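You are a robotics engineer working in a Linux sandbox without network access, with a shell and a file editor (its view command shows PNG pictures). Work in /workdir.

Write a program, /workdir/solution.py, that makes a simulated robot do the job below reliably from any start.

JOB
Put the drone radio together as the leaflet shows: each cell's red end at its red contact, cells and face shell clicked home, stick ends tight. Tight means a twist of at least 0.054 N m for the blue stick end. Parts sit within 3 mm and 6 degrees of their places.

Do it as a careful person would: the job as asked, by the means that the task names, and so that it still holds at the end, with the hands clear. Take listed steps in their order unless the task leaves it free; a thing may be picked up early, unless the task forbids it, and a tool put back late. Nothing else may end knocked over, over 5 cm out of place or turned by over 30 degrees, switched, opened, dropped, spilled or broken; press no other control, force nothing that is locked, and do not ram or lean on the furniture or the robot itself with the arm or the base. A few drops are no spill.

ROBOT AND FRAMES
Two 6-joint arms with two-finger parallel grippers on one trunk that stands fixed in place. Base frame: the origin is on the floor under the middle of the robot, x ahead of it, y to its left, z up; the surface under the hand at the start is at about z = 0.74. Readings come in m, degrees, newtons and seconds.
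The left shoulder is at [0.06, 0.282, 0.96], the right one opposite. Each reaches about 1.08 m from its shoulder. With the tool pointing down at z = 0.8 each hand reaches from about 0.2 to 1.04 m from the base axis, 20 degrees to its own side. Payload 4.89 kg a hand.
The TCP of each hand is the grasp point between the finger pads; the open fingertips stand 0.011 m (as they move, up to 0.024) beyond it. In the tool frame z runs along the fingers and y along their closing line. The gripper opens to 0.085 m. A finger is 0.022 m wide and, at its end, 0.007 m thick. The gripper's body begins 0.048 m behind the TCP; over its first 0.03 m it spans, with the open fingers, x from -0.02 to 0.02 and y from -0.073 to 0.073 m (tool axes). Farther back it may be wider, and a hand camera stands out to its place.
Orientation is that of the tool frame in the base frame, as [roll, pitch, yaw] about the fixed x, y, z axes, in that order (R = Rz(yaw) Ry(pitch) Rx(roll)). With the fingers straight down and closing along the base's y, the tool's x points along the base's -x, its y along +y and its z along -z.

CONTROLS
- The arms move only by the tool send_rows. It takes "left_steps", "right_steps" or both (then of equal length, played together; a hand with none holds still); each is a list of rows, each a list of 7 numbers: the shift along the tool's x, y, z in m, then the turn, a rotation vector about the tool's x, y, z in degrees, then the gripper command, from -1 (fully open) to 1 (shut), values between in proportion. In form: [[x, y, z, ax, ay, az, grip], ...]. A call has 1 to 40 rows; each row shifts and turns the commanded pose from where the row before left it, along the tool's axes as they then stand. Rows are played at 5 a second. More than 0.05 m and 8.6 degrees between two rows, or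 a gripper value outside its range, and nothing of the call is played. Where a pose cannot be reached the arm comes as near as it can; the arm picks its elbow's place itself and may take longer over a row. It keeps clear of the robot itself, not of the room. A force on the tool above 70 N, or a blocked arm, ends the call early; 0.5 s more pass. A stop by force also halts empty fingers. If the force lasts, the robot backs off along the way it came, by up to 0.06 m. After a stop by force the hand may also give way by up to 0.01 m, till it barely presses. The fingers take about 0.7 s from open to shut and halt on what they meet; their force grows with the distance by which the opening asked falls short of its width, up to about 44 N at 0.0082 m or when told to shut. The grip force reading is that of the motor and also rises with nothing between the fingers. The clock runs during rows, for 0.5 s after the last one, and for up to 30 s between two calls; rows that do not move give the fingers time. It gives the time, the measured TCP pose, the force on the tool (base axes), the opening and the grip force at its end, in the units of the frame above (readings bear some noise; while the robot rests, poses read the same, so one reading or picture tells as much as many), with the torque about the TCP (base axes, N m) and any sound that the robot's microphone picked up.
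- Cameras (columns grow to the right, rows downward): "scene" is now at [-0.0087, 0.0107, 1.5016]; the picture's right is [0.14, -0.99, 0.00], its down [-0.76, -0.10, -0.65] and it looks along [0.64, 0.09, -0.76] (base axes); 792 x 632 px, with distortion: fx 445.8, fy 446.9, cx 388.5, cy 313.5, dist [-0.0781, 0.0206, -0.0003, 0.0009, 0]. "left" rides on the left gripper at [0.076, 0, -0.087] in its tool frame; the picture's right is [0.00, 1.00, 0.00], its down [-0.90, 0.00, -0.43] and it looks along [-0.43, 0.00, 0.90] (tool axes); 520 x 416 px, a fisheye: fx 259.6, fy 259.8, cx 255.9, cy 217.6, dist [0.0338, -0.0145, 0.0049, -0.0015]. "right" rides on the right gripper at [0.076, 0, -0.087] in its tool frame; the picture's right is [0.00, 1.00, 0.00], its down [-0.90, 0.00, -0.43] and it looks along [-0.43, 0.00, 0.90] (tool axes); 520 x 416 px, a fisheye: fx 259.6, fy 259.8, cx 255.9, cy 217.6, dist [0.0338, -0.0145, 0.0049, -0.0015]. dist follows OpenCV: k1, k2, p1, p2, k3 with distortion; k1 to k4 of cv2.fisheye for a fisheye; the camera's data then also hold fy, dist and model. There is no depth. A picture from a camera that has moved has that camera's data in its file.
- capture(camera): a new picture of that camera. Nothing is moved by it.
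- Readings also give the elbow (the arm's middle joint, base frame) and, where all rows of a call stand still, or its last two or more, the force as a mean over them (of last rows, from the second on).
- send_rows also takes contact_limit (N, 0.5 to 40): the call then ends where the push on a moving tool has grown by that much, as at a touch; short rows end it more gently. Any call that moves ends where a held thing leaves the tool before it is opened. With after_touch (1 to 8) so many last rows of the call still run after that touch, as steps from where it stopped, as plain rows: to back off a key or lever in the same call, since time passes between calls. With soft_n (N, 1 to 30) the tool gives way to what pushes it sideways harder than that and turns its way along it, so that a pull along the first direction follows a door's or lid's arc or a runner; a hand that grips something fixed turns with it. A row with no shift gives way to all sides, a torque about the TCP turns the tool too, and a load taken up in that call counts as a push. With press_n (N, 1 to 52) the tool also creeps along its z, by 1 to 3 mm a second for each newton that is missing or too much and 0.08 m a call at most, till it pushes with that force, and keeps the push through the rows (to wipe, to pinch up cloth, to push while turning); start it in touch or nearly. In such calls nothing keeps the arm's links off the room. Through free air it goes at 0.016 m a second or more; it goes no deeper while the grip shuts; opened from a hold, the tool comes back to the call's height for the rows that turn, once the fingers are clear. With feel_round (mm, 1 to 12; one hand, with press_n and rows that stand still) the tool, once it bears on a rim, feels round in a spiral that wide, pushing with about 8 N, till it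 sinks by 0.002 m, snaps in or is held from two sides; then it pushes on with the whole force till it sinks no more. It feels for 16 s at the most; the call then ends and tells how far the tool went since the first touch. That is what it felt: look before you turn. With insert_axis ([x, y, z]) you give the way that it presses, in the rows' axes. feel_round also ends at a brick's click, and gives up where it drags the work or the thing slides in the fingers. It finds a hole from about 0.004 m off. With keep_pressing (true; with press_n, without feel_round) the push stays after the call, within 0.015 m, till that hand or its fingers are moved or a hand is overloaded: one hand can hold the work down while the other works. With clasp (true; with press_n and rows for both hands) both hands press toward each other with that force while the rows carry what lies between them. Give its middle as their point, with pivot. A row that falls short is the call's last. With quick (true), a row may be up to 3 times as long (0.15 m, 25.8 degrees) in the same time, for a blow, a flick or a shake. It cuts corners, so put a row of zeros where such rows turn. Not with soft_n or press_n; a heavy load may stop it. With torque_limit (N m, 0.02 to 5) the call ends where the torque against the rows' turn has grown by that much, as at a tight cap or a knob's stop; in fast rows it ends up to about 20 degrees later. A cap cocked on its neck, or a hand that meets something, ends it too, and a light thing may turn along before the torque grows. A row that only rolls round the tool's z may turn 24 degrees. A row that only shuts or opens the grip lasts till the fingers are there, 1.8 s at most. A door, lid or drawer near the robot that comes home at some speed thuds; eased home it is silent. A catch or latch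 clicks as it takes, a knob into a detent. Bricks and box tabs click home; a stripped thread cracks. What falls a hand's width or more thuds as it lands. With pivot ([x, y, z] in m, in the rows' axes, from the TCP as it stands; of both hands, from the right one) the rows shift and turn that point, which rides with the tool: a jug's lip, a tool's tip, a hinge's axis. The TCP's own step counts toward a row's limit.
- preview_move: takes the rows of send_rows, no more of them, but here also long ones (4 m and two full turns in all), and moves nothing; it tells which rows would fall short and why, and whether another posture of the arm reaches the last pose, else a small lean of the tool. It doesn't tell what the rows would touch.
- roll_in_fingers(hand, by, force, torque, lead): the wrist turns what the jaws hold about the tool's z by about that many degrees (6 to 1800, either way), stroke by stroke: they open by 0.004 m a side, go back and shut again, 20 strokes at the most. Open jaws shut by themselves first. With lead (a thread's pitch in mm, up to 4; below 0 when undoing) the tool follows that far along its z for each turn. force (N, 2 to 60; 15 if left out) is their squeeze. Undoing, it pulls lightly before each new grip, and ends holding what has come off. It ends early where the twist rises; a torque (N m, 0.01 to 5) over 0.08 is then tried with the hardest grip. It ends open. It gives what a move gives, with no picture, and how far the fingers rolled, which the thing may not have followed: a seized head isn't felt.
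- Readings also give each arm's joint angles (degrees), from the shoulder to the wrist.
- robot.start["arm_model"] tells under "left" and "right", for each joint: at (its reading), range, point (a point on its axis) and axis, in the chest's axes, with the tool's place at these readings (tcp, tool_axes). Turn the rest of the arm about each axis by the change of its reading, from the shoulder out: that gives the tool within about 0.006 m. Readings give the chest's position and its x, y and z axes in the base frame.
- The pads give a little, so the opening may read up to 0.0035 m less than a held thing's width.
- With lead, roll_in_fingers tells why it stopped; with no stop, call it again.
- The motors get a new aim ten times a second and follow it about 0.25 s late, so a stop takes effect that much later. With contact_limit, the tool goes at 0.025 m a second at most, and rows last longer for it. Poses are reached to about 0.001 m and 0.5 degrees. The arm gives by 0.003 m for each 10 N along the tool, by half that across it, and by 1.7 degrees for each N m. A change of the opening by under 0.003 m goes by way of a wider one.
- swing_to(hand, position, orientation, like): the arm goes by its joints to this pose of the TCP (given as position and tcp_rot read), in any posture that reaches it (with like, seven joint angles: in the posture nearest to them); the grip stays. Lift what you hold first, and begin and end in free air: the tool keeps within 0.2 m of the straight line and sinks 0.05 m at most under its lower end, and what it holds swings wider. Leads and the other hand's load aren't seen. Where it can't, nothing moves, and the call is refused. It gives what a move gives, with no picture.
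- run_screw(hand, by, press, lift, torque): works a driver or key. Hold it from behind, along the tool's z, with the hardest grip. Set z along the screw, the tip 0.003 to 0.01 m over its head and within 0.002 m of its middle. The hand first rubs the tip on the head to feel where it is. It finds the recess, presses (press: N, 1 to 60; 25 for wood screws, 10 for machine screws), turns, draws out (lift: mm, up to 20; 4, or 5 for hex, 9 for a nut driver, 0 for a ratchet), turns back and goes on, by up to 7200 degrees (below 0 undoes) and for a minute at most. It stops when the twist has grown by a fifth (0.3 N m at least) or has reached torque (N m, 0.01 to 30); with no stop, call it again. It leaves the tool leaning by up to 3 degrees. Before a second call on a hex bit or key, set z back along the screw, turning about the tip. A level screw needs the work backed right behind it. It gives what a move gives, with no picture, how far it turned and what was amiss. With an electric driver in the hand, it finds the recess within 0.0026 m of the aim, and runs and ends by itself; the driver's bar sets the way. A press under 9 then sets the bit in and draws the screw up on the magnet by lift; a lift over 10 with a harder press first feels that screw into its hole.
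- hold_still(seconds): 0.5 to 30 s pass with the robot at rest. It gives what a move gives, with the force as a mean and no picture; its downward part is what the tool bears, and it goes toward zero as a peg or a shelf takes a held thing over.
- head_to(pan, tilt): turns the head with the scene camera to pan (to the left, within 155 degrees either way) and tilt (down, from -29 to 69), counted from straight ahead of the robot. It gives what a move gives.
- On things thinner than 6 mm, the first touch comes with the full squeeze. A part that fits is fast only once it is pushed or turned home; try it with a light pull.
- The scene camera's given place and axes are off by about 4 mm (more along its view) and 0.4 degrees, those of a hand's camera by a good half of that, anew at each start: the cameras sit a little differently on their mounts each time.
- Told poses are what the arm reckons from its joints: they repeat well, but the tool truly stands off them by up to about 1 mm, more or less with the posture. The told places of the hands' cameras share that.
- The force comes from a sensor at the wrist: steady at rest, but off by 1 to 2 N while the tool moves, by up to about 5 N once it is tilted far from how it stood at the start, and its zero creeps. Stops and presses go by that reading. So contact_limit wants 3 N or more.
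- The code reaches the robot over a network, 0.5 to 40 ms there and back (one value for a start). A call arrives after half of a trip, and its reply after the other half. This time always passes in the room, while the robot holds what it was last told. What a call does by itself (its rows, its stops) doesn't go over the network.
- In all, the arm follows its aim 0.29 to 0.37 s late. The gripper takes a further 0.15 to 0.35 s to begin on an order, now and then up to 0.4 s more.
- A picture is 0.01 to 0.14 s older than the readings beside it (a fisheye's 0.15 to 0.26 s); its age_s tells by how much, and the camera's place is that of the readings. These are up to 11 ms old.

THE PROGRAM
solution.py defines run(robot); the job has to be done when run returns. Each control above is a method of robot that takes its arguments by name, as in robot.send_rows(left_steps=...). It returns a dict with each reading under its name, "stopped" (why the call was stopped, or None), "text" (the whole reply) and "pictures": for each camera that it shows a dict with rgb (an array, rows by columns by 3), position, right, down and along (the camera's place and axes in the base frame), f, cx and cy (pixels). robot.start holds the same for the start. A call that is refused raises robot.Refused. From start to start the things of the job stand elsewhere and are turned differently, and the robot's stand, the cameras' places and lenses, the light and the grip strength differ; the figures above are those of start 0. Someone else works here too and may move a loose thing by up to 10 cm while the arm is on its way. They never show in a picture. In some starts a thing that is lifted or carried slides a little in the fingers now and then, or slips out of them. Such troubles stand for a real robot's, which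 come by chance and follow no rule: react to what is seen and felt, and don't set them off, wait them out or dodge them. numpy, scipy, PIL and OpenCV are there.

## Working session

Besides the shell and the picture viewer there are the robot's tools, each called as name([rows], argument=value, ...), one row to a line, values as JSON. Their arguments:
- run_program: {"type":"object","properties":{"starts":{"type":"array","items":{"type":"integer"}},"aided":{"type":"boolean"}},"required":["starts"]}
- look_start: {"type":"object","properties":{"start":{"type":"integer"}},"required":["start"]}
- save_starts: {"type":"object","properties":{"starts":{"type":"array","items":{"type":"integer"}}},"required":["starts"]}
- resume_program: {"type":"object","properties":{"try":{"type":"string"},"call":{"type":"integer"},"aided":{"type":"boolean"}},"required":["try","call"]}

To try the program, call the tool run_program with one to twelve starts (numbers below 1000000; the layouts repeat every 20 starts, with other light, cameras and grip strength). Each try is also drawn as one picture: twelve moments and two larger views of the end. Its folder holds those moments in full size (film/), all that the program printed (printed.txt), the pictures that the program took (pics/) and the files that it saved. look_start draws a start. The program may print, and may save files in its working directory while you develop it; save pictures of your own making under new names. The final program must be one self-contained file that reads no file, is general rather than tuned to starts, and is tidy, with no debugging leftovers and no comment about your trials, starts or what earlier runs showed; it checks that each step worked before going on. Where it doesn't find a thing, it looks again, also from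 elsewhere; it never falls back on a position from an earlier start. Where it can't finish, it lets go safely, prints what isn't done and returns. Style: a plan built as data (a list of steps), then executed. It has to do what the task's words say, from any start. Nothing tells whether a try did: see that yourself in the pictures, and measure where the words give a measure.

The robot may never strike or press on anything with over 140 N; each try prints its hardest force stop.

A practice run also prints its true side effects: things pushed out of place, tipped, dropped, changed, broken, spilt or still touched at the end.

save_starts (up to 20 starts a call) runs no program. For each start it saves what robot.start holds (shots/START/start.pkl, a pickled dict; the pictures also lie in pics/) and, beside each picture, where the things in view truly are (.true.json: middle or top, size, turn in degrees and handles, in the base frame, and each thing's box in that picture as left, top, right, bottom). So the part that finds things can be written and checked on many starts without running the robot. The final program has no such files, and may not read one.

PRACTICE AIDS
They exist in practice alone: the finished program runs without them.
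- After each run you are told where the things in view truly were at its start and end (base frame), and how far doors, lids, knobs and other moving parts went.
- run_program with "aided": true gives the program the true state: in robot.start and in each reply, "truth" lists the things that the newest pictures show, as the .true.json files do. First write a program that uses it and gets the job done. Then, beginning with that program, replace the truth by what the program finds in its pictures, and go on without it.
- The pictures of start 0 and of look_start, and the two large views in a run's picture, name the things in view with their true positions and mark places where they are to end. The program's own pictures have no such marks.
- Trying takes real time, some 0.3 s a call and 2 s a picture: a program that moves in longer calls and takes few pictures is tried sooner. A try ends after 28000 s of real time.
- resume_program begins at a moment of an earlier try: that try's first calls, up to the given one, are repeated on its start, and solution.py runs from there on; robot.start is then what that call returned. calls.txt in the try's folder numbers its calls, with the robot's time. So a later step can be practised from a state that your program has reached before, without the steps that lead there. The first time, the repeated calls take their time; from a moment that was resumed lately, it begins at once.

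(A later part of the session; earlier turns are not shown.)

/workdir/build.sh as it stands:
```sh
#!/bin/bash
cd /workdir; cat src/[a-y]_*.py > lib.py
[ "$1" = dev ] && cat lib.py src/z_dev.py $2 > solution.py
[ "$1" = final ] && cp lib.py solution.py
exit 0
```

run_program(starts=[703,604,705,702,512,516,709,514,700,707], aided=true)

```text
start 703: the program ran to its end; ended at 726 s after 287 calls; force stops 0; side effects: none; picture: runs/049_start703/film.png
truly, at the start (base frame, m): radio back shell middle [0.701, 0.036, 0.751], turned -65.0 degrees; stick gimbal middle [0.557, -0.154, 0.762], turned -48.0 degrees; stick gimbal middle [0.863, -0.214, 0.762], turned 35.0 degrees; lithium cell middle [0.53, 0.243, 0.749], turned 16.0 degrees; lithium cell middle [0.509, -0.026, 0.751], turned -14.0 degrees; radio face shell middle [0.716, 0.283, 0.757], turned -73.0 degrees; blue stick end middle [0.669, -0.137, 0.749], turned 3.0 degrees; blue stick end middle [0.735, -0.121, 0.749], turned -105.0 degrees; green plug middle [0.51, -0.33, 0.746], turned -180.0 degrees; blue plug middle [0.565, -0.367, 0.746], turned -180.0 degrees; red plug middle [0.62, -0.322, 0.746], turned -180.0 degrees; yellow plug middle [0.675, -0.38, 0.746], turned -180.0 degrees; peg block middle [0.67, -0.185, 0.747], turned -90.0 degrees; cell rest middle [0.536, 0.019, 0.749], turned -86.0 degrees; purple spacer middle [0.588, 0.461, 0.763], turned -90.0 degrees; purple spacer middle [0.638, 0.461, 0.763], turned -90.0 degrees
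truly, at the end (base frame, m): radio back shell middle [0.702, 0.036, 0.751], turned -65.0 degrees; stick gimbal middle [0.692, 0.084, 0.766], turned -67.0 degrees; stick gimbal middle [0.732, -0.003, 0.766], turned 23.0 degrees; radio face shell middle [0.692, 0.031, 0.771], turned -65.0 degrees; blue stick end middle [0.692, 0.084, 0.79], turned 110.0 degrees; blue stick end middle [0.732, -0.003, 0.79], turned -103.0 degrees; purple spacer middle [0.588, 0.461, 0.763], turned -90.0 degrees; brass thumb nut middle [0.588, 0.509, 0.753], turned -90.0 degrees; orange motor arm middle [0.583, 0.624, 0.757], turned -90.0 degrees; green plug middle [0.51, -0.33, 0.746], turned -180.0 degrees; blue plug middle [0.565, -0.367, 0.746], turned -180.0 degrees; purple spacer middle [0.638, 0.461, 0.763], turned -90.0 degrees; brass thumb nut middle [0.638, 0.509, 0.753], turned -90.0 degrees

start 604: the program ran to its end; ended at 673 s after 264 calls; force stops 0; side effects: none; picture: runs/049_start604/film.png
truly, at the start (base frame, m): radio back shell middle [0.723, 0.15, 0.751], turned -67.0 degrees; stick gimbal middle [0.588, 0.033, 0.762], turned -93.0 degrees; stick gimbal middle [0.726, -0.14, 0.762], turned 170.0 degrees; lithium cell middle [0.522, 0.398, 0.749], turned -94.0 degrees; lithium cell middle [0.512, 0.125, 0.751], turned -7.0 degrees; radio face shell middle [0.667, 0.379, 0.757], turned -118.0 degrees; blue stick end middle [0.537, -0.071, 0.749], turned -32.0 degrees; blue stick end middle [0.707, -0.01, 0.749], turned -124.0 degrees; cell rest middle [0.563, 0.171, 0.749], turned -108.0 degrees; yellow plug middle [0.675, -0.23, 0.746], turned 180.0 degrees; red plug middle [0.62, -0.172, 0.746], turned 180.0 degrees;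 blue plug middle [0.565, -0.217, 0.746], turned 180.0 degrees; green plug middle [0.51, -0.18, 0.746], turned 180.0 degrees; peg block middle [0.67, -0.035, 0.747], turned -90.0 degrees; radio leaflet middle [0.969, 0.193, 0.873], turned -85.0 degrees; purple spacer middle [0.638, 0.611, 0.763], turned -90.0 degrees
truly, at the end (base frame, m): radio back shell middle [0.724, 0.15, 0.751], turned -68.0 degrees; stick gimbal middle [0.716, 0.198, 0.766], turned -69.0 degrees; stick gimbal middle [0.752, 0.109, 0.766], turned -159.0 degrees; radio face shell middle [0.714, 0.146, 0.771], turned -68.0 degrees; blue stick end middle [0.716, 0.198, 0.79], turned -40.0 degrees; blue stick end middle [0.752, 0.109, 0.79], turned -132.0 degrees; purple spacer middle [0.588, 0.611, 0.763], turned -90.0 degrees; brass thumb nut middle [0.588, 0.659, 0.753], turned -90.0 degrees; purple spacer middle [0.638, 0.611, 0.763], turned -90.0 degrees

start 705: the program ran to its end; ended at 838 s after 331 calls; force stops 0; side effects: none; picture: runs/049_start705/film.png
truly, at the start (base frame, m): radio back shell middle [0.624, 0.055, 0.751], turned -117.0 degrees; stick gimbal middle [0.694, -0.179, 0.762], turned -12.0 degrees; stick gimbal middle [0.476, -0.161, 0.762], turned 177.0 degrees; lithium cell middle [0.412, 0.26, 0.749], turned 176.0 degrees; lithium cell middle [0.466, -0.059, 0.749], turned -57.0 degrees; radio face shell middle [0.578, 0.359, 0.757], turned 101.0 degrees; blue stick end middle [0.589, -0.154, 0.759], turned 63.0 degrees; blue stick end middle [0.674, -0.125, 0.749], turned 30.0 degrees; cell rest middle [0.435, 0.08, 0.749], turned -90.0 degrees; red plug middle [0.52, -0.272, 0.746], turned 180.0 degrees; yellow plug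 middle [0.575, -0.33, 0.746], turned 180.0 degrees; blue plug middle [0.465, -0.317, 0.746], turned 180.0 degrees; green plug middle [0.41, -0.28, 0.746], turned 180.0 degrees; peg block middle [0.554, -0.148, 0.747], turned -83.0 degrees; radio leaflet middle [0.865, 0.072, 0.873], turned -85.0 degrees; purple spacer middle [0.538, 0.511, 0.763], turned -90.0 degrees
truly, at the end (base frame, m): radio back shell middle [0.624, 0.054, 0.751], turned -118.0 degrees; stick gimbal middle [0.656, 0.091, 0.766], turned -119.0 degrees; stick gimbal middle [0.612, 0.007, 0.766], turned 151.0 degrees; radio face shell middle [0.615, 0.059, 0.771], turned -118.0 degrees; blue stick end middle [0.612, 0.007, 0.79], turned 104.0 degrees; blue stick end middle [0.656, 0.091, 0.79], turned -41.0 degrees; purple spacer middle [0.488, 0.511, 0.763], turned -90.0 degrees; brass thumb nut middle [0.488, 0.559, 0.753], turned -90.0 degrees; purple spacer middle [0.538, 0.511, 0.763], turned -90.0 degrees; brass thumb nut middle [0.538, 0.559, 0.753], turned -90.0 degrees; orange motor arm middle [0.483, 0.674, 0.757], turned -90.0 degrees; purple spacer middle [0.588, 0.511, 0.763], turned -90.0 degrees; brass thumb nut middle [0.588, 0.559, 0.753], turned -90.0 degrees; silver motor arm middle [0.548, 0.674, 0.757], turned -90.0 degrees; blue plug middle [0.465, -0.317, 0.746], turned 180.0 degrees; peg board middle [0.588, 0.535, 0.747], turned -90.0 degrees

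start 702: the program ran to its end; ended at 893 s after 357 calls; force stops 0; side effects: none; picture: runs/049_start702/film.png
truly, at the start (base frame, m): radio back shell middle [0.668, 0.097, 0.751], turned -104.0 degrees; stick gimbal middle [0.517, -0.169, 0.762], turned 140.0 degrees; stick gimbal middle [0.54, -0.022, 0.762], turned 74.0 degrees; lithium cell middle [0.495, 0.238, 0.751], turned 177.0 degrees; lithium cell middle [0.478, -0.013, 0.749], turned 87.0 degrees; radio face shell middle [0.631, 0.301, 0.757], turned -2.0 degrees; blue stick end middle [0.607, -0.213, 0.749], turned 62.0 degrees; blue stick end middle [0.782, -0.136, 0.749], turned 36.0 degrees; cell rest middle [0.475, 0.178, 0.749], turned -71.0 degrees; yellow plug middle [0.625, -0.28, 0.746], turned 180.0 degrees; blue plug middle [0.515, -0.267, 0.746], turned 180.0 degrees; red plug middle [0.57, -0.222, 0.746], turned 180.0 degrees; green plug middle [0.46, -0.23, 0.746], turned 180.0 degrees; radio leaflet middle [0.893, 0.152, 0.873], turned -96.0 degrees; purple spacer middle [0.588, 0.561, 0.763], turned -90.0 degrees; purple spacer middle [0.538, 0.561, 0.763], turned -90.0 degrees
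truly, at the end (base frame, m): radio back shell middle [0.67, 0.098, 0.751], turned -104.0 degrees; stick gimbal middle [0.669, 0.048, 0.766], turned 165.0 degrees; stick gimbal middle [0.693, 0.141, 0.766], turned 74.0 degrees; radio face shell middle [0.66, 0.1, 0.771], turned -105.0 degrees; blue stick end middle [0.693, 0.141, 0.79], turned 67.0 degrees; blue stick end middle [0.669, 0.048, 0.79], turned 42.0 degrees; purple spacer middle [0.538, 0.561, 0.763], turned -90.0 degrees; brass thumb nut middle [0.538, 0.609, 0.753], turned -90.0 degrees; purple spacer middle [0.588, 0.561, 0.763], turned -90.0 degrees; brass thumb nut middle [0.588, 0.609, 0.753], turned -90.0 degrees; orange motor arm middle [0.533, 0.724, 0.757], turned -90.0 degrees; purple spacer middle [0.638, 0.561, 0.763], turned -90.0 degrees; brass thumb nut middle [0.638, 0.609, 0.753], turned -90.0 degrees; peg board middle [0.638, 0.585, 0.747], turned -90.0 degrees; silver motor arm middle [0.598, 0.724, 0.757], turned -90.0 degrees

start 512: the program ran to its end; ended at 2132 s after 768 calls; force stops 0; side effects: none; picture: runs/049_start512/film.png
truly, at the start (base frame, m): radio back shell middle [0.688, 0.125, 0.751], turned 72.0 degrees; stick gimbal middle [0.519, -0.011, 0.762], turned 122.0 degrees; stick gimbal middle [0.771, -0.072, 0.762], turned -138.0 degrees; lithium cell middle [0.553, 0.364, 0.749], turned -139.0 degrees; lithium cell middle [0.541, 0.115, 0.757], turned -89.0 degrees; radio face shell middle [0.707, 0.434, 0.757], turned 42.0 degrees; blue stick end middle [0.587, -0.046, 0.749], turned 122.0 degrees; blue stick end middle [0.729, -0.011, 0.749], turned -78.0 degrees; green plug middle [0.51, -0.18, 0.746], turned 180.0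 degrees; blue plug middle [0.565, -0.217, 0.746], turned 180.0 degrees; red plug middle [0.62, -0.172, 0.746], turned 180.0 degrees; yellow plug middle [0.675, -0.23, 0.746], turned 180.0 degrees; peg block middle [0.67, -0.035, 0.747], turned -90.0 degrees; radio leaflet middle [0.955, 0.207, 0.873], turned -83.0 degrees; purple spacer middle [0.688, 0.611, 0.763], turned -90.0 degrees; purple spacer middle [0.738, 0.611, 0.763], turned -90.0 degrees
truly, at the end (base frame, m): radio back shell middle [0.688, 0.125, 0.751], turned 72.0 degrees; stick gimbal middle [0.662, 0.083, 0.766], turned 72.0 degrees; stick gimbal middle [0.692, 0.174, 0.766], turned 161.0 degrees; radio face shell middle [0.698, 0.122, 0.771], turned 72.0 degrees; blue stick end middle [0.692, 0.174, 0.79], turned 121.0 degrees; purple spacer middle [0.588, 0.611, 0.763], turned -90.0 degrees; brass thumb nut middle [0.588, 0.659, 0.753], turned -90.0 degrees; purple spacer middle [0.638, 0.611, 0.763], turned -90.0 degrees

start 516: the program ran to its end; ended at 998 s after 391 calls; force stops 0; side effects: none; picture: runs/049_start516/film.png
truly, at the start (base frame, m): radio back shell middle [0.674, 0.152, 0.751], turned 104.0 degrees; stick gimbal middle [0.464, -0.047, 0.762], turned -87.0 degrees; stick gimbal middle [0.65, -0.004, 0.762], turned -152.0 degrees; lithium cell middle [0.464, 0.16, 0.752], turned -180.0 degrees; lithium cell middle [0.55, -0.003, 0.749], turned -73.0 degrees; radio face shell middle [0.642, 0.399, 0.757], turned -65.0 degrees; blue stick end middle [0.689, -0.181, 0.749], turned 162.0 degrees; blue stick end middle [0.727, -0.048, 0.749], turned -63.0 degrees; red plug middle [0.57, -0.222, 0.746], turned 180.0 degrees; blue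 plug middle [0.515, -0.267, 0.746], turned 180.0 degrees; green plug middle [0.46, -0.23, 0.746], turned 180.0 degrees; yellow plug middle [0.625, -0.28, 0.746], turned 180.0 degrees; peg block middle [0.62, -0.085, 0.747], turned -90.0 degrees; radio leaflet middle [0.894, 0.182, 0.873], turned -89.0 degrees; purple spacer middle [0.638, 0.561, 0.763], turned -90.0 degrees; purple spacer middle [0.588, 0.561, 0.763], turned -90.0 degrees
truly, at the end (base frame, m): radio back shell middle [0.673, 0.152, 0.751], turned 104.0 degrees; stick gimbal middle [0.65, 0.196, 0.766], turned 13.0 degrees; stick gimbal middle [0.673, 0.103, 0.766], turned -167.0 degrees; radio face shell middle [0.683, 0.154, 0.771], turned 104.0 degrees; blue stick end middle [0.673, 0.103, 0.79], turned 167.0 degrees; blue stick end middle [0.65, 0.196, 0.79], turned -140.0 degrees; purple spacer middle [0.538, 0.561, 0.763], turned -90.0 degrees; brass thumb nut middle [0.538, 0.609, 0.753], turned -90.0 degrees; purple spacer middle [0.588, 0.561, 0.763], turned -90.0 degrees; brass thumb nut middle [0.588, 0.609, 0.753], turned -90.0 degrees; orange motor arm middle [0.533, 0.724, 0.757], turned -90.0 degrees; purple spacer middle [0.638, 0.561, 0.763], turned -90.0 degrees; brass thumb nut middle [0.638, 0.609, 0.753], turned -90.0 degrees; peg board middle [0.638, 0.585, 0.747], turned -90.0 degrees; silver motor arm middle [0.598, 0.724, 0.757], turned -90.0 degrees

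start 709: the program ran to its end; ended at 900 s after 342 calls; force stops 0; side effects: none; picture: runs/049_start709/film.png
truly, at the start (base frame, m): radio back shell middle [0.617, 0.132, 0.751], turned -101.0 degrees; stick gimbal middle [0.623, -0.135, 0.762], turned -160.0 degrees; stick gimbal middle [0.721, -0.018, 0.762], turned 99.0 degrees; lithium cell middle [0.449, 0.224, 0.751], turned 41.0 degrees; lithium cell middle [0.467, 0.0, 0.749], turned -151.0 degrees; radio face shell middle [0.601, 0.396, 0.757], turned 123.0 degrees; blue stick end middle [0.629, 0.005, 0.749], turned 174.0 degrees; blue stick end middle [0.668, -0.075, 0.749], turned 21.0 degrees; red plug middle [0.57, -0.172, 0.746], turned -180.0 degrees; yellow plug middle [0.625, -0.23, 0.746], turned -180.0 degrees; blue plug middle [0.515, -0.217, 0.746], turned -180.0 degrees; green plug middle [0.46, -0.18, 0.746], turned -180.0 degrees; peg block middle [0.62, -0.035, 0.747], turned -90.0 degrees; purple spacer middle [0.688, 0.611, 0.763], turned -90.0 degrees; purple spacer middle [0.638, 0.611, 0.763], turned -90.0 degrees; purple spacer middle [0.588, 0.611, 0.763], turned -90.0 degrees
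truly, at the end (base frame, m): radio back shell middle [0.618, 0.131, 0.751], turned -101.0 degrees; stick gimbal middle [0.621, 0.081, 0.766], turned 168.0 degrees; stick gimbal middle [0.639, 0.176, 0.766], turned 78.0 degrees; radio face shell middle [0.608, 0.133, 0.771], turned -101.0 degrees; blue stick end middle [0.639, 0.176, 0.79], turned 39.0 degrees; blue stick end middle [0.621, 0.081, 0.79], turned 14.0 degrees; purple spacer middle [0.538, 0.611, 0.763], turned -90.0 degrees; brass thumb nut middle [0.538, 0.659, 0.753], turned -90.0 degrees; purple spacer middle [0.588, 0.611, 0.763], turned -90.0 degrees; brass thumb nut middle [0.588, 0.659, 0.753], turned -90.0 degrees; purple spacer middle [0.638, 0.611, 0.763], turned -90.0 degrees; orange motor arm middle [0.533, 0.774, 0.757], turned -90.0 degrees

start 514: the program ran to its end; ended at 853 s after 326 calls; force stops 0; side effects: none; picture: runs/049_start514/film.png
truly, at the start (base frame, m): radio back shell middle [0.589, 0.148, 0.751], turned -90.0 degrees; stick gimbal middle [0.433, 0.018, 0.762], turned -57.0 degrees; stick gimbal middle [0.474, 0.359, 0.762], turned -109.0 degrees; lithium cell middle [0.468, 0.242, 0.752], turned 161.0 degrees; lithium cell middle [0.367, 0.102, 0.749], turned 77.0 degrees; radio face shell middle [0.597, 0.356, 0.757], turned -96.0 degrees; blue stick end middle [0.462, -0.054, 0.749], turned -144.0 degrees; blue stick end middle [0.658, -0.014, 0.749], turned 164.0 degrees; peg block middle [0.57, -0.035, 0.747], turned -90.0 degrees; red plug middle [0.52, -0.172, 0.746], turned 180.0 degrees; yellow plug middle [0.575, -0.23, 0.746], turned 180.0 degrees; blue plug middle [0.465, -0.217, 0.746], turned 180.0 degrees;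 green plug middle [0.41, -0.18, 0.746], turned 180.0 degrees; cell rest middle [0.44, 0.188, 0.749], turned -92.0 degrees; radio leaflet middle [0.784, 0.164, 0.873], turned -89.0 degrees; purple spacer middle [0.488, 0.611, 0.763], turned -90.0 degrees
truly, at the end (base frame, m): radio back shell middle [0.59, 0.15, 0.751], turned -90.0 degrees; stick gimbal middle [0.601, 0.102, 0.766], turned -91.0 degrees; stick gimbal middle [0.602, 0.198, 0.766], turned -91.0 degrees; radio face shell middle [0.58, 0.15, 0.771], turned -90.0 degrees; blue stick end middle [0.601, 0.102, 0.79], turned -141.0 degrees; blue stick end middle [0.602, 0.198, 0.79], turned 165.0 degrees; purple spacer middle [0.488, 0.611, 0.763], turned -90.0 degrees; purple spacer middle [0.538, 0.611, 0.763], turned -90.0 degrees; brass thumb nut middle [0.488, 0.659, 0.753], turned -90.0 degrees; brass thumb nut middle [0.538, 0.659, 0.753], turned -90.0 degrees; purple spacer middle [0.588, 0.611, 0.763], turned -90.0 degrees; orange motor arm middle [0.483, 0.774, 0.757], turned -90.0 degrees; brass thumb nut middle [0.588, 0.659, 0.753], turned -90.0 degrees; peg board middle [0.588, 0.635, 0.747], turned -90.0 degrees; purple spacer middle [0.638, 0.611, 0.763], turned -90.0 degrees; silver motor arm middle [0.548, 0.774, 0.757], turned -90.0 degrees

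start 700: the program ran to its end; ended at 759 s after 299 calls; force stops 0; side effects: none; picture: runs/049_start700/film.png
truly, at the start (base frame, m): radio back shell middle [0.662, 0.094, 0.751], turned -177.0 degrees; stick gimbal middle [0.682, -0.222, 0.762], turned 78.0 degrees; stick gimbal middle [0.704, -0.019, 0.762], turned -87.0 degrees; lithium cell middle [0.517, 0.072, 0.757], turned 82.0 degrees; lithium cell middle [0.596, -0.033, 0.749], turned -73.0 degrees; radio face shell middle [0.624, 0.272, 0.757], turned -5.0 degrees; blue stick end middle [0.664, -0.077, 0.749], turned -37.0 degrees; blue stick end middle [0.742, -0.082, 0.749], turned -132.0 degrees; red plug middle [0.62, -0.272, 0.746], turned 180.0 degrees; peg block middle [0.67, -0.135, 0.747], turned -90.0 degrees; yellow plug middle [0.675, -0.33, 0.746], turned 180.0 degrees; blue plug middle [0.565, -0.317, 0.746], turned 180.0 degrees; green plug middle [0.51, -0.28, 0.746], turned 180.0 degrees; purple spacer middle [0.638, 0.511, 0.763], turned -90.0 degrees; purple spacer middle [0.688, 0.511, 0.763], turned -90.0 degrees; purple spacer middle [0.588, 0.511, 0.763], turned -90.0 degrees
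truly, at the end (base frame, m): radio back shell middle [0.662, 0.094, 0.751], turned -179.0 degrees; stick gimbal middle [0.71, 0.084, 0.766], turned 90.0 degrees; stick gimbal middle [0.615, 0.082, 0.766], turned -89.0 degrees; radio face shell middle [0.662, 0.105, 0.771], turned -178.0 degrees; blue stick end middle [0.71, 0.084, 0.79], turned -32.0 degrees; blue stick end middle [0.615, 0.082, 0.79], turned -110.0 degrees; purple spacer middle [0.588, 0.511, 0.763], turned -90.0 degrees; brass thumb nut middle [0.588, 0.559, 0.753], turned -90.0 degrees; orange motor arm middle [0.583, 0.674, 0.757], turned -90.0 degrees; purple spacer middle [0.638, 0.511, 0.763], turned -90.0 degrees; brass thumb nut middle [0.638, 0.559, 0.753], turned -90.0 degrees; green plug middle [0.51, -0.28, 0.746], turned 180.0 degrees; blue plug middle [0.565, -0.317, 0.746], turned 180.0 degrees

start 707: the program ran to its end; ended at 842 s after 323 calls; force stops 0; side effects: none; picture: runs/049_start707/film.png
truly, at the start (base frame, m): radio back shell middle [0.579, 0.168, 0.751], turned -94.0 degrees; stick gimbal middle [0.425, -0.01, 0.762], turned -31.0 degrees; stick gimbal middle [0.42, -0.157, 0.762], turned 13.0 degrees; lithium cell middle [0.423, 0.291, 0.749], turned -89.0 degrees; lithium cell middle [0.414, 0.066, 0.751], turned -177.0 degrees; radio face shell middle [0.599, 0.419, 0.757], turned 79.0 degrees; blue stick end middle [0.537, 0.051, 0.749], turned -145.0 degrees; blue stick end middle [0.538, -0.045, 0.749], turned 34.0 degrees; peg block middle [0.57, -0.085, 0.747], turned -90.0 degrees; purple spacer middle [0.588, 0.561, 0.763], turned -90.0 degrees; purple spacer middle [0.638, 0.561, 0.763], turned -90.0 degrees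; purple spacer middle [0.538, 0.561, 0.763], turned -90.0 degrees; red plug middle [0.52, -0.222, 0.746], turned 180.0 degrees; cell rest middle [0.455, 0.125, 0.749], turned -93.0 degrees; radio leaflet middle [0.83, 0.102, 0.873], turned -90.0 degrees; purple spacer middle [0.488, 0.561, 0.763], turned -90.0 degrees
truly, at the end (base frame, m): radio back shell middle [0.579, 0.167, 0.751], turned -95.0 degrees; stick gimbal middle [0.586, 0.118, 0.766], turned -6.0 degrees; stick gimbal middle [0.594, 0.214, 0.766], turned -6.0 degrees; radio face shell middle [0.568, 0.168, 0.771], turned -95.0 degrees; blue stick end middle [0.594, 0.214, 0.79], turned -151.0 degrees; blue stick end middle [0.586, 0.118, 0.79], turned 32.0 degrees; purple spacer middle [0.488, 0.561, 0.763], turned -90.0 degrees; brass thumb nut middle [0.488, 0.609, 0.753], turned -90.0 degrees; purple spacer middle [0.538, 0.561, 0.763], turned -90.0 degrees; brass thumb nut middle [0.538, 0.609, 0.753], turned -90.0 degrees; purple spacer middle [0.588, 0.561, 0.763], turned -90.0 degrees; orange motor arm middle [0.483, 0.724, 0.757], turned -90.0 degrees; brass thumb nut middle [0.588, 0.609, 0.753], turned -90.0 degrees; peg board middle [0.588, 0.585, 0.747], turned -90.0 degrees; silver motor arm middle [0.548, 0.724, 0.757], turned -90.0 degrees; purple spacer middle [0.638, 0.561, 0.763], turned -90.0 degrees
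```

```bash
cd /workdir; for d in runs/049_*; do echo "== $d care:$(grep -c ' care ' $d/out.txt) $(tail -1 $d/out.txt)"; grep '!!!' $d/out.txt | cut -c8-150 | uniq -c | head -14; done
```

```text
== runs/049_start512 care:6    real time 2450 cpu 892
      1 PUT right gimbal [744.0, -140.0, 770.4] [180.0, 0.0, -180.0]
      1 mount the right gimbal: injected
      1 PUT right stick end [760.0, -116.0, 768.1] [-100.0, 0.0, 180.0]
      1 mount the right stick end: the stick end slipped out of the fingers
      5 mount the left stick end: the stick end is not where it was
      1 mount the left stick end: no loose stick end is in sight
     11 mount the left stick end: the stick end is not where it was
      1 mount the left stick end: no loose stick end is in sight
      2 mount the left stick end: the stick end is not where it was
      1 Not done: mount the left stick end, tighten the left stick end
== runs/049_start514 care:6    real time 1151 cpu 128
      1 PUT right gimbal [680.0, -104.0, 771.0] [-100.0, 0.0, 180.0]
      1 mount the right gimbal: injected
      1 PUT right stick end [636.0, -236.0, 766.8] [180.0, 0.0, -180.0]
      1 mount the right stick end: injected
      1 The radio is together.
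== runs/049_start516 care:11    real time 1280 cpu 132
      1 mount the right cell: the fingers met something
      1 mount the right cell: the cell has to be taken afresh
      1 PUT right gimbal [736.0, -156.0, 770.9] [-100.0, 0.0, 180.0]
      1 mount the right gimbal: injected
      1 mount the left gimbal: the fingers met something
      1 PUT right stick end [708.0, -156.0, 767.8] [-100.0, 0.0, 180.0]
      1 mount the right stick end: injected
      1 The radio is together.
== runs/049_start604 care:0    real time 992 cpu 84
      1 mount the right cell: the cell slipped out of the fingers
      1 The radio is together.
== runs/049_start700 care:1    real time 1085 cpu 100
      1 PUT right stick end [732.0, -168.0, 767.9] [180.0, 0.0, -180.0]
      1 mount the right stick end: injected
      1 The radio is together.
== runs/049_start702 care:6    real time 1186 cpu 136
      1 PUT left gimbal [716.0, -164.0, 771.7] [-100.0, 0.0, 180.0]
      1 mount the left gimbal: injected
      1 PUT right stick end [696.0, -184.0, 767.7] [180.0, 0.0, -180.0]
      1 mount the right stick end: injected
      1 mount the right stick end: the fingers missed the stick end
      1 The radio is together.
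== runs/049_start703 care:3    real time 983 cpu 94
      1 mount the left stick end: the stick end slipped out of the fingers
      1 The radio is together.
== runs/049_start705 care:10    real time 1123 cpu 133
      1 PUT left gimbal [656.0, -204.0, 771.0] [-100.0, 0.0, 180.0]
      1 mount the left gimbal: injected
      1 PUT right stick end [660.0, -220.0, 767.2] [-100.0, 0.0, 180.0]
      1 mount the right stick end: injected
      1 The radio is together.
== runs/049_start707 care:5    real time 1163 cpu 135
      1 PUT left gimbal [636.0, -244.0, 771.3] [180.0, 0.0, -180.0]
      1 mount the left gimbal: injected
      1 PUT right stick end [696.0, -116.0, 767.7] [180.0, 0.0, -180.0]
      1 mount the right stick end: injected
      1 The radio is together.
== runs/049_start709 care:10    real time 1180 cpu 128
      1 PUT left gimbal [760.0, -92.0, 771.4] [-100.0, 0.0, 180.0]
      1 mount the left gimbal: injected
      1 PUT right stick end [748.0, -112.0, 767.4] [-100.0, 0.0, 180.0]
      1 mount the right stick end: injected
      1 mount the left stick end: the fingers met something
      1 The radio is together.
```

```bash
cd /workdir; f=runs/049_start512/out.txt; n=$(grep -n 'slipped' $f | head -1 | cut -d: -f1); sed -n "$((n-4)),$((n+40))p" $f | cut -c1-230 | grep -v "^#.*move<go" | head -40; echo; grep '^   T' $f | tail -n +40 | grep -o 'ck end\[[^ ]*' | sort | uniq -c | sort -rn | head
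```

```text
#200 t457 open<shut<pick [1] l p[728.5,-10.0,767.6] r[179.8,-0.1,-179.8] F[0.01,-0.64,1.2] Tz0.01 g14.0/24 
   !!! PUT right stick end [760.0, -116.0, 768.1] [-100.0, 0.0, 180.0]
   care 5 False [728.3, -10.7, 834.1] [-180.0, -0.0, -180.0] [760.0, -116.0, 793.1] [-100.0, 0.0, 180.0]
   !!! mount the right stick end: the stick end slipped out of the fingers
#202 t464 open<let_go<free_hands [1] l p[759.2,-115.7,922.6] r[179.9,-0.3,99.9] F[-0.51,-0.41,0.43] Tz0.01 g8.0/0 
#203 t466 open<let_go<free_hands [1] l p[759.2,-115.7,922.6] r[179.9,-0.3,99.9] F[-0.42,-0.52,0.32] Tz0.01 g85.2/0 
#205 capture left look<look_from<look_twice
   T  shell[688,125,751]y72t0 gimbal[663,83,766]y72t0 gimbal[692,174,766]y162t0 m cell[716,74,757]y72t11 m cell[740,150,757]y72t3  shell[698,122,771]y72t0 ck end[587,-46,749]y122t0 ck end[864,-266,747]y120t86
#207 capture left look<look_from<look_twice
   T  shell[688,125,751]y72t0 gimbal[663,83,766]y72t0 gimbal[692,174,766]y162t0 m cell[716,74,757]y72t11 m cell[740,150,757]y72t3  shell[698,122,771]y72t0 ck end[587,-46,749]y122t0 ck end[864,-266,747]y120t86
   fit measure_radio back 2 [698.0, 122.0, 740.0] [72.3, -0.0, 0.0] d [0.5, 0.1, -0.0] 0.0deg q0.86
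   fit rate end 2 [691.6, 174.4, 783.5] [72.3, -0.0, 0.0] d [0.0, 0.0, 0.0] 0.0deg q0.00
   >>> right stick end 0.0 [0. 0. 0.] 0.0
#209 capture left look<look_from<look_twice
   T  shell[688,125,751]y72t0 gimbal[663,83,766]y72t0 gimbal[692,174,766]y162t0 m cell[716,74,757]y72t11 m cell[740,150,757]y72t3  shell[698,122,771]y72t0 ck end[587,-46,749]y122t0 ck end[864,-266,747]y120t86
#211 capture left look<look_from<look_twice
   T  shell[688,125,751]y72t0 gimbal[663,83,766]y72t0 gimbal[692,174,766]y162t0 m cell[716,74,757]y72t11 m cell[740,150,757]y72t3  shell[698,122,771]y72t0 ck end[587,-46,749]y122t0 ck end[864,-266,747]y120t86
   sight stick end 2  0.92 [587, -45, 749] 
   fit rate end 2 [586.5, -45.4, 740.1] [0.0, -0.0, 0.0] d [-0.0, 0.0, 0.0] 0.0deg q1.00
   fit rate end 2 [586.5, -45.4, 740.1] [0.0, -0.0, 0.0] d [0.0, -0.0, 0.0] 0.0deg q1.00
   fit rate end 2 [587.1, -45.5, 759.2] [-0.0, 0.0, -180.0] d [0.6, -0.0, 0.8] 0.0deg q0.79
   grasp [586.5, -45.4, 768.2] [180.0, 0.0, -180.0] h0 [14.  26.   8.5]
#213 capture left look<look_from<pick
   T  shell[688,125,751]y72t0 gimbal[663,83,766]y72t0 gimbal[692,174,766]y162t0 m cell[716,74,757]y72t11 m cell[740,150,757]y72t3  shell[698,122,771]y72t0 ck end[587,-46,749]y122t0 ck end[864,-266,747]y120t86
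   fit rate end 1 [586.7, -45.5, 740.1] [0.0, -0.0, 0.0] d [0.1, -0.0, 0.0] 0.0deg q1.00
#214 t483 open<pick<mount [1] l p[586.6,-45.5,833.2] r[179.8,-0.1,-179.9] F[0.33,-0.6,0.35] Tz0.02 g25.6/0 
#215 t484 move<pick<mount [5] l p[586.6,-45.5,833.2] r[179.8,-0.1,-179.9] F[-0.16,-0.75,0.41] Tz0.01 g25.6/0 
#216 t488 feel<pick<mount [16,4] l p[586.7,-45.3,768.2] r[-179.8,0.0,-179.9] F[-0.04,-0.39,0.61] Tz0.01 g25.6/0 
#217 t490 open<shut<pick [1] l p[586.7,-45.3,768.3] r[-179.8,0.0,-179.9] F[-0.23,-0.47,0.68] Tz0.01 g14.0/23 
#219 capture left look<look_from<bring
   T  shell[688,125,751]y72t0 gimbal[663,83,766]y72t0 gimbal[692,174,766]y162t0 m cell[716,74,757]y72t11 m cell[740,150,757]y72t3  shell[698,122,771]y72t0 ck end[692,175,813]y120t1 ck end[864,-266,747]y120t86
   held 0.94 [0.8, 0.4, 0.4] [0.0, -0.2, 0.0]
   fit measure_radio back 1 [697.9, 121.7, 740.0] [72.3, -0.0, 0.0] d [-0.1, -0.3, -0.0] 0.0deg q1.00
#221 capture left look<look_from<bring
   T  shell[688,125,751]y72t0 gimbal[663,83,766]y72t0 gimbal[692,174,766]y162t0 m cell[716,74,757]y72t11 m cell[740,150,757]y72t3  shell[698,122,771]y72t0 ck end[693,173,804]y119t1 ck end[864,-266,747]y120t86
   held 0.98 [0.0, 0.1, -0.0] [0.0, 0.0, 0.0]
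   fit measure_radio back 1 [697.9, 121.9, 740.0] [72.3, -0.0, 0.0] d [0.0, 0.2, -0.0] 0.0deg q1.00

    263 ck end[864,-266,747]y120t86
    254 ck end[692,174,790]y121t0
     34 ck end[587,-46,749]y122t0
     29 ck end[729,-11,749]y-78t0
      2 ck end[692,174,793]y120t0
      1 ck end[693,173,804]y119t1
      1 ck end[692,175,813]y120t1
```

```bash
cd /workdir; for s in 703 705 702 512 516 700 709; do echo == $s; grep -E ' care |PUT|injected' runs/049_start$s/out.txt | cut -c4-140 | sed 's/\[-\?1[78][0-9.]*, -\?0.[0-9], -\?1[78][0-9.]*\]//g' | head -6; done; grep -B6 -A1 "fingers met something" runs/049_start516/out.txt | grep -v '^   T' | cut -c1-210 | tail -16; ./build.sh final; cp solution.py /tmp/solution_run050.py; python -c "import solution"; grep -c "dbg\|pickle" solution.py
```

```text
== 703
care 1 False [863.5, -213.6, 845.0]  [863.5, -213.6, 845.0] 
care 5 False [863.9, -213.7, 909.7]  [863.1, -213.9, 836.6] [145.1, 0.0, 180.0]
care 5 False [863.4, -213.3, 806.2] [144.7, 0.0, -180.0] [732.5, -2.5, 806.2] [154.6, -0.3, 180.0]
== 705
care 1 False [693.1, -181.1, 845.0]  [693.1, -181.1, 845.0] 
care 2 False [693.0, -180.9, 909.9]  [693.3, -180.8, 836.6] [-167.5, 0.0, 180.0]
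!!! PUT left gimbal [656.0, -204.0, 771.0] [-100.0, 0.0, 180.0]
care 5 False [693.4, -180.6, 837.0] [-167.6, 0.0, 180.0] [656.0, -204.0, 796.0] [-100.0, 0.0, 180.0]
!!! mount the left gimbal: injected
care 1 False [657.1, -203.8, 845.0]  [657.1, -203.8, 845.0] 
== 702
!!! PUT left gimbal [716.0, -164.0, 771.7] [-100.0, 0.0, 180.0]
care 5 False [539.9, -21.9, 837.7] [-163.5, -0.0, 180.0] [716.0, -164.0, 796.7] [-100.0, 0.0, 180.0]
!!! mount the left gimbal: injected
care 1 False [715.8, -165.2, 845.0]  [715.8, -165.2, 845.0] 
care 5 False [716.0, -164.8, 806.5] [-100.2, -0.0, -180.0] [692.8, 140.6, 806.5] [-165.8, 0.2, 179.8]
care 1 False [781.8, -136.3, 845.0]  [781.8, -136.3, 845.0] 
== 512
!!! PUT right gimbal [744.0, -140.0, 770.4] 
care 5 False [519.2, -10.8, 836.4] [147.3, 0.0, 180.0] [744.0, -140.0, 795.4] 
!!! mount the right gimbal: injected
care 1 False [771.3, -71.2, 845.0]  [771.3, -71.2, 845.0] 
care 5 False [770.9, -71.1, 910.5]  [770.9, -71.3, 836.6] [137.3, 0.0, -180.0]
care 5 False [744.0, -140.1, 806.8]  [662.8, 82.7, 806.8] [-162.4, -0.2, 179.9]
== 516
!!! PUT right gimbal [736.0, -156.0, 770.9] [-100.0, 0.0, 180.0]
care 5 False [649.7, -3.3, 836.9] [151.8, -0.0, 180.0] [736.0, -156.0, 795.9] [-100.0, 0.0, 180.0]
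!!! mount the right gimbal: injected
care 1 False [735.9, -156.3, 845.0]  [735.9, -156.3, 845.0] 
care 2 False [735.7, -156.2, 909.6]  [735.2, -157.5, 836.6] [169.9, 0.0, 180.0]
care 1 False [735.2, -157.5, 845.0]  [735.2, -157.5, 845.0] 
== 700
!!! PUT right stick end [732.0, -168.0, 767.9] 
care 5 False [663.5, -76.4, 833.9]  [732.0, -168.0, 792.9] 
!!! mount the right stick end: injected
== 709
!!! PUT left gimbal [760.0, -92.0, 771.4] [-100.0, 0.0, 180.0]
care 5 False [721.1, -17.8, 837.4]  [760.0, -92.0, 796.4] [-100.0, 0.0, 180.0]
!!! mount the left gimbal: injected
care 1 False [760.3, -91.9, 845.0]  [760.3, -91.9, 845.0] 
!!! PUT right stick end [748.0, -112.0, 767.4] [-100.0, 0.0, 180.0]
care 5 False [628.6, 5.7, 833.4]  [748.0, -112.0, 792.4] [-100.0, 0.0, 180.0]
#31 capture left look<look_from<pick
   fit rate cell 1 [464.0, 161.0, 751.8] [-0.995, -0.001, -0.098] d [-0.3, 0.0, -0.0] 0.1deg q0.97
#32 t88 open<pick<mount [1] l p[456.0,160.7,833.7] r[-180.0,6.0,-179.7] F[0.0,-0.03,-0.32] Tz0.02 g31.6/0 
#33 t90 move<pick<mount [5] l p[456.0,161.6,833.6] r[-179.9,5.5,-179.7] F[-0.04,0.38,-0.25] Tz0.0 g31.6/0 
#34 t93 feel<pick<mount [15,4] l p[461.3,161.7,779.4] r[-179.9,5.5,-179.7] F[-0.1,1.1,1.8] Tz-0.03 g31.6/0 stopped in row 13 (left hand): TOUCH
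   !!! mount the right cell: the fingers met something
#35 t95 move<let_go<free_hands [8] l p[458.2,161.2,844.9] r[-179.9,5.5,-179.7] F[-0.03,0.35,-0.24] Tz-0.01 g31.6/0 
--
#182 capture right look<look_from<pick
   fit rate gimbal 1 [735.4, -156.9, 739.9] [10.3, 0.0, 0.0] d [0.2, 0.5, 0.0] 0.2deg q0.90
#183 t405 open<pick<mount [1] r p[735.9,-158.0,837.6] r[-179.7,0.2,-169.8] F[-0.76,0.61,0.07] Tz-0.01 g54.3/0 
#184 t406 move<pick<mount [5] r p[735.7,-158.1,836.3] r[179.8,-0.3,-169.8] F[-0.59,0.23,0.26] Tz-0.02 g54.0/0 
#185 t409 feel<pick<mount [15,4] r p[735.2,-157.8,795.8] r[179.9,-0.3,-169.9] F[-0.8,0.2,0.6] Tz0.0 g54.0/0 stopped in row 10 (right hand): TOUCH
   !!! mount the left gimbal: the fingers met something
#186 t411 move<let_go<free_hands [6] r p[735.2,-158.0,845.2] r[179.8,-0.1,-169.8] F[-0.81,0.73,-0.18] Tz-0.01 g54.3/0 
0
```

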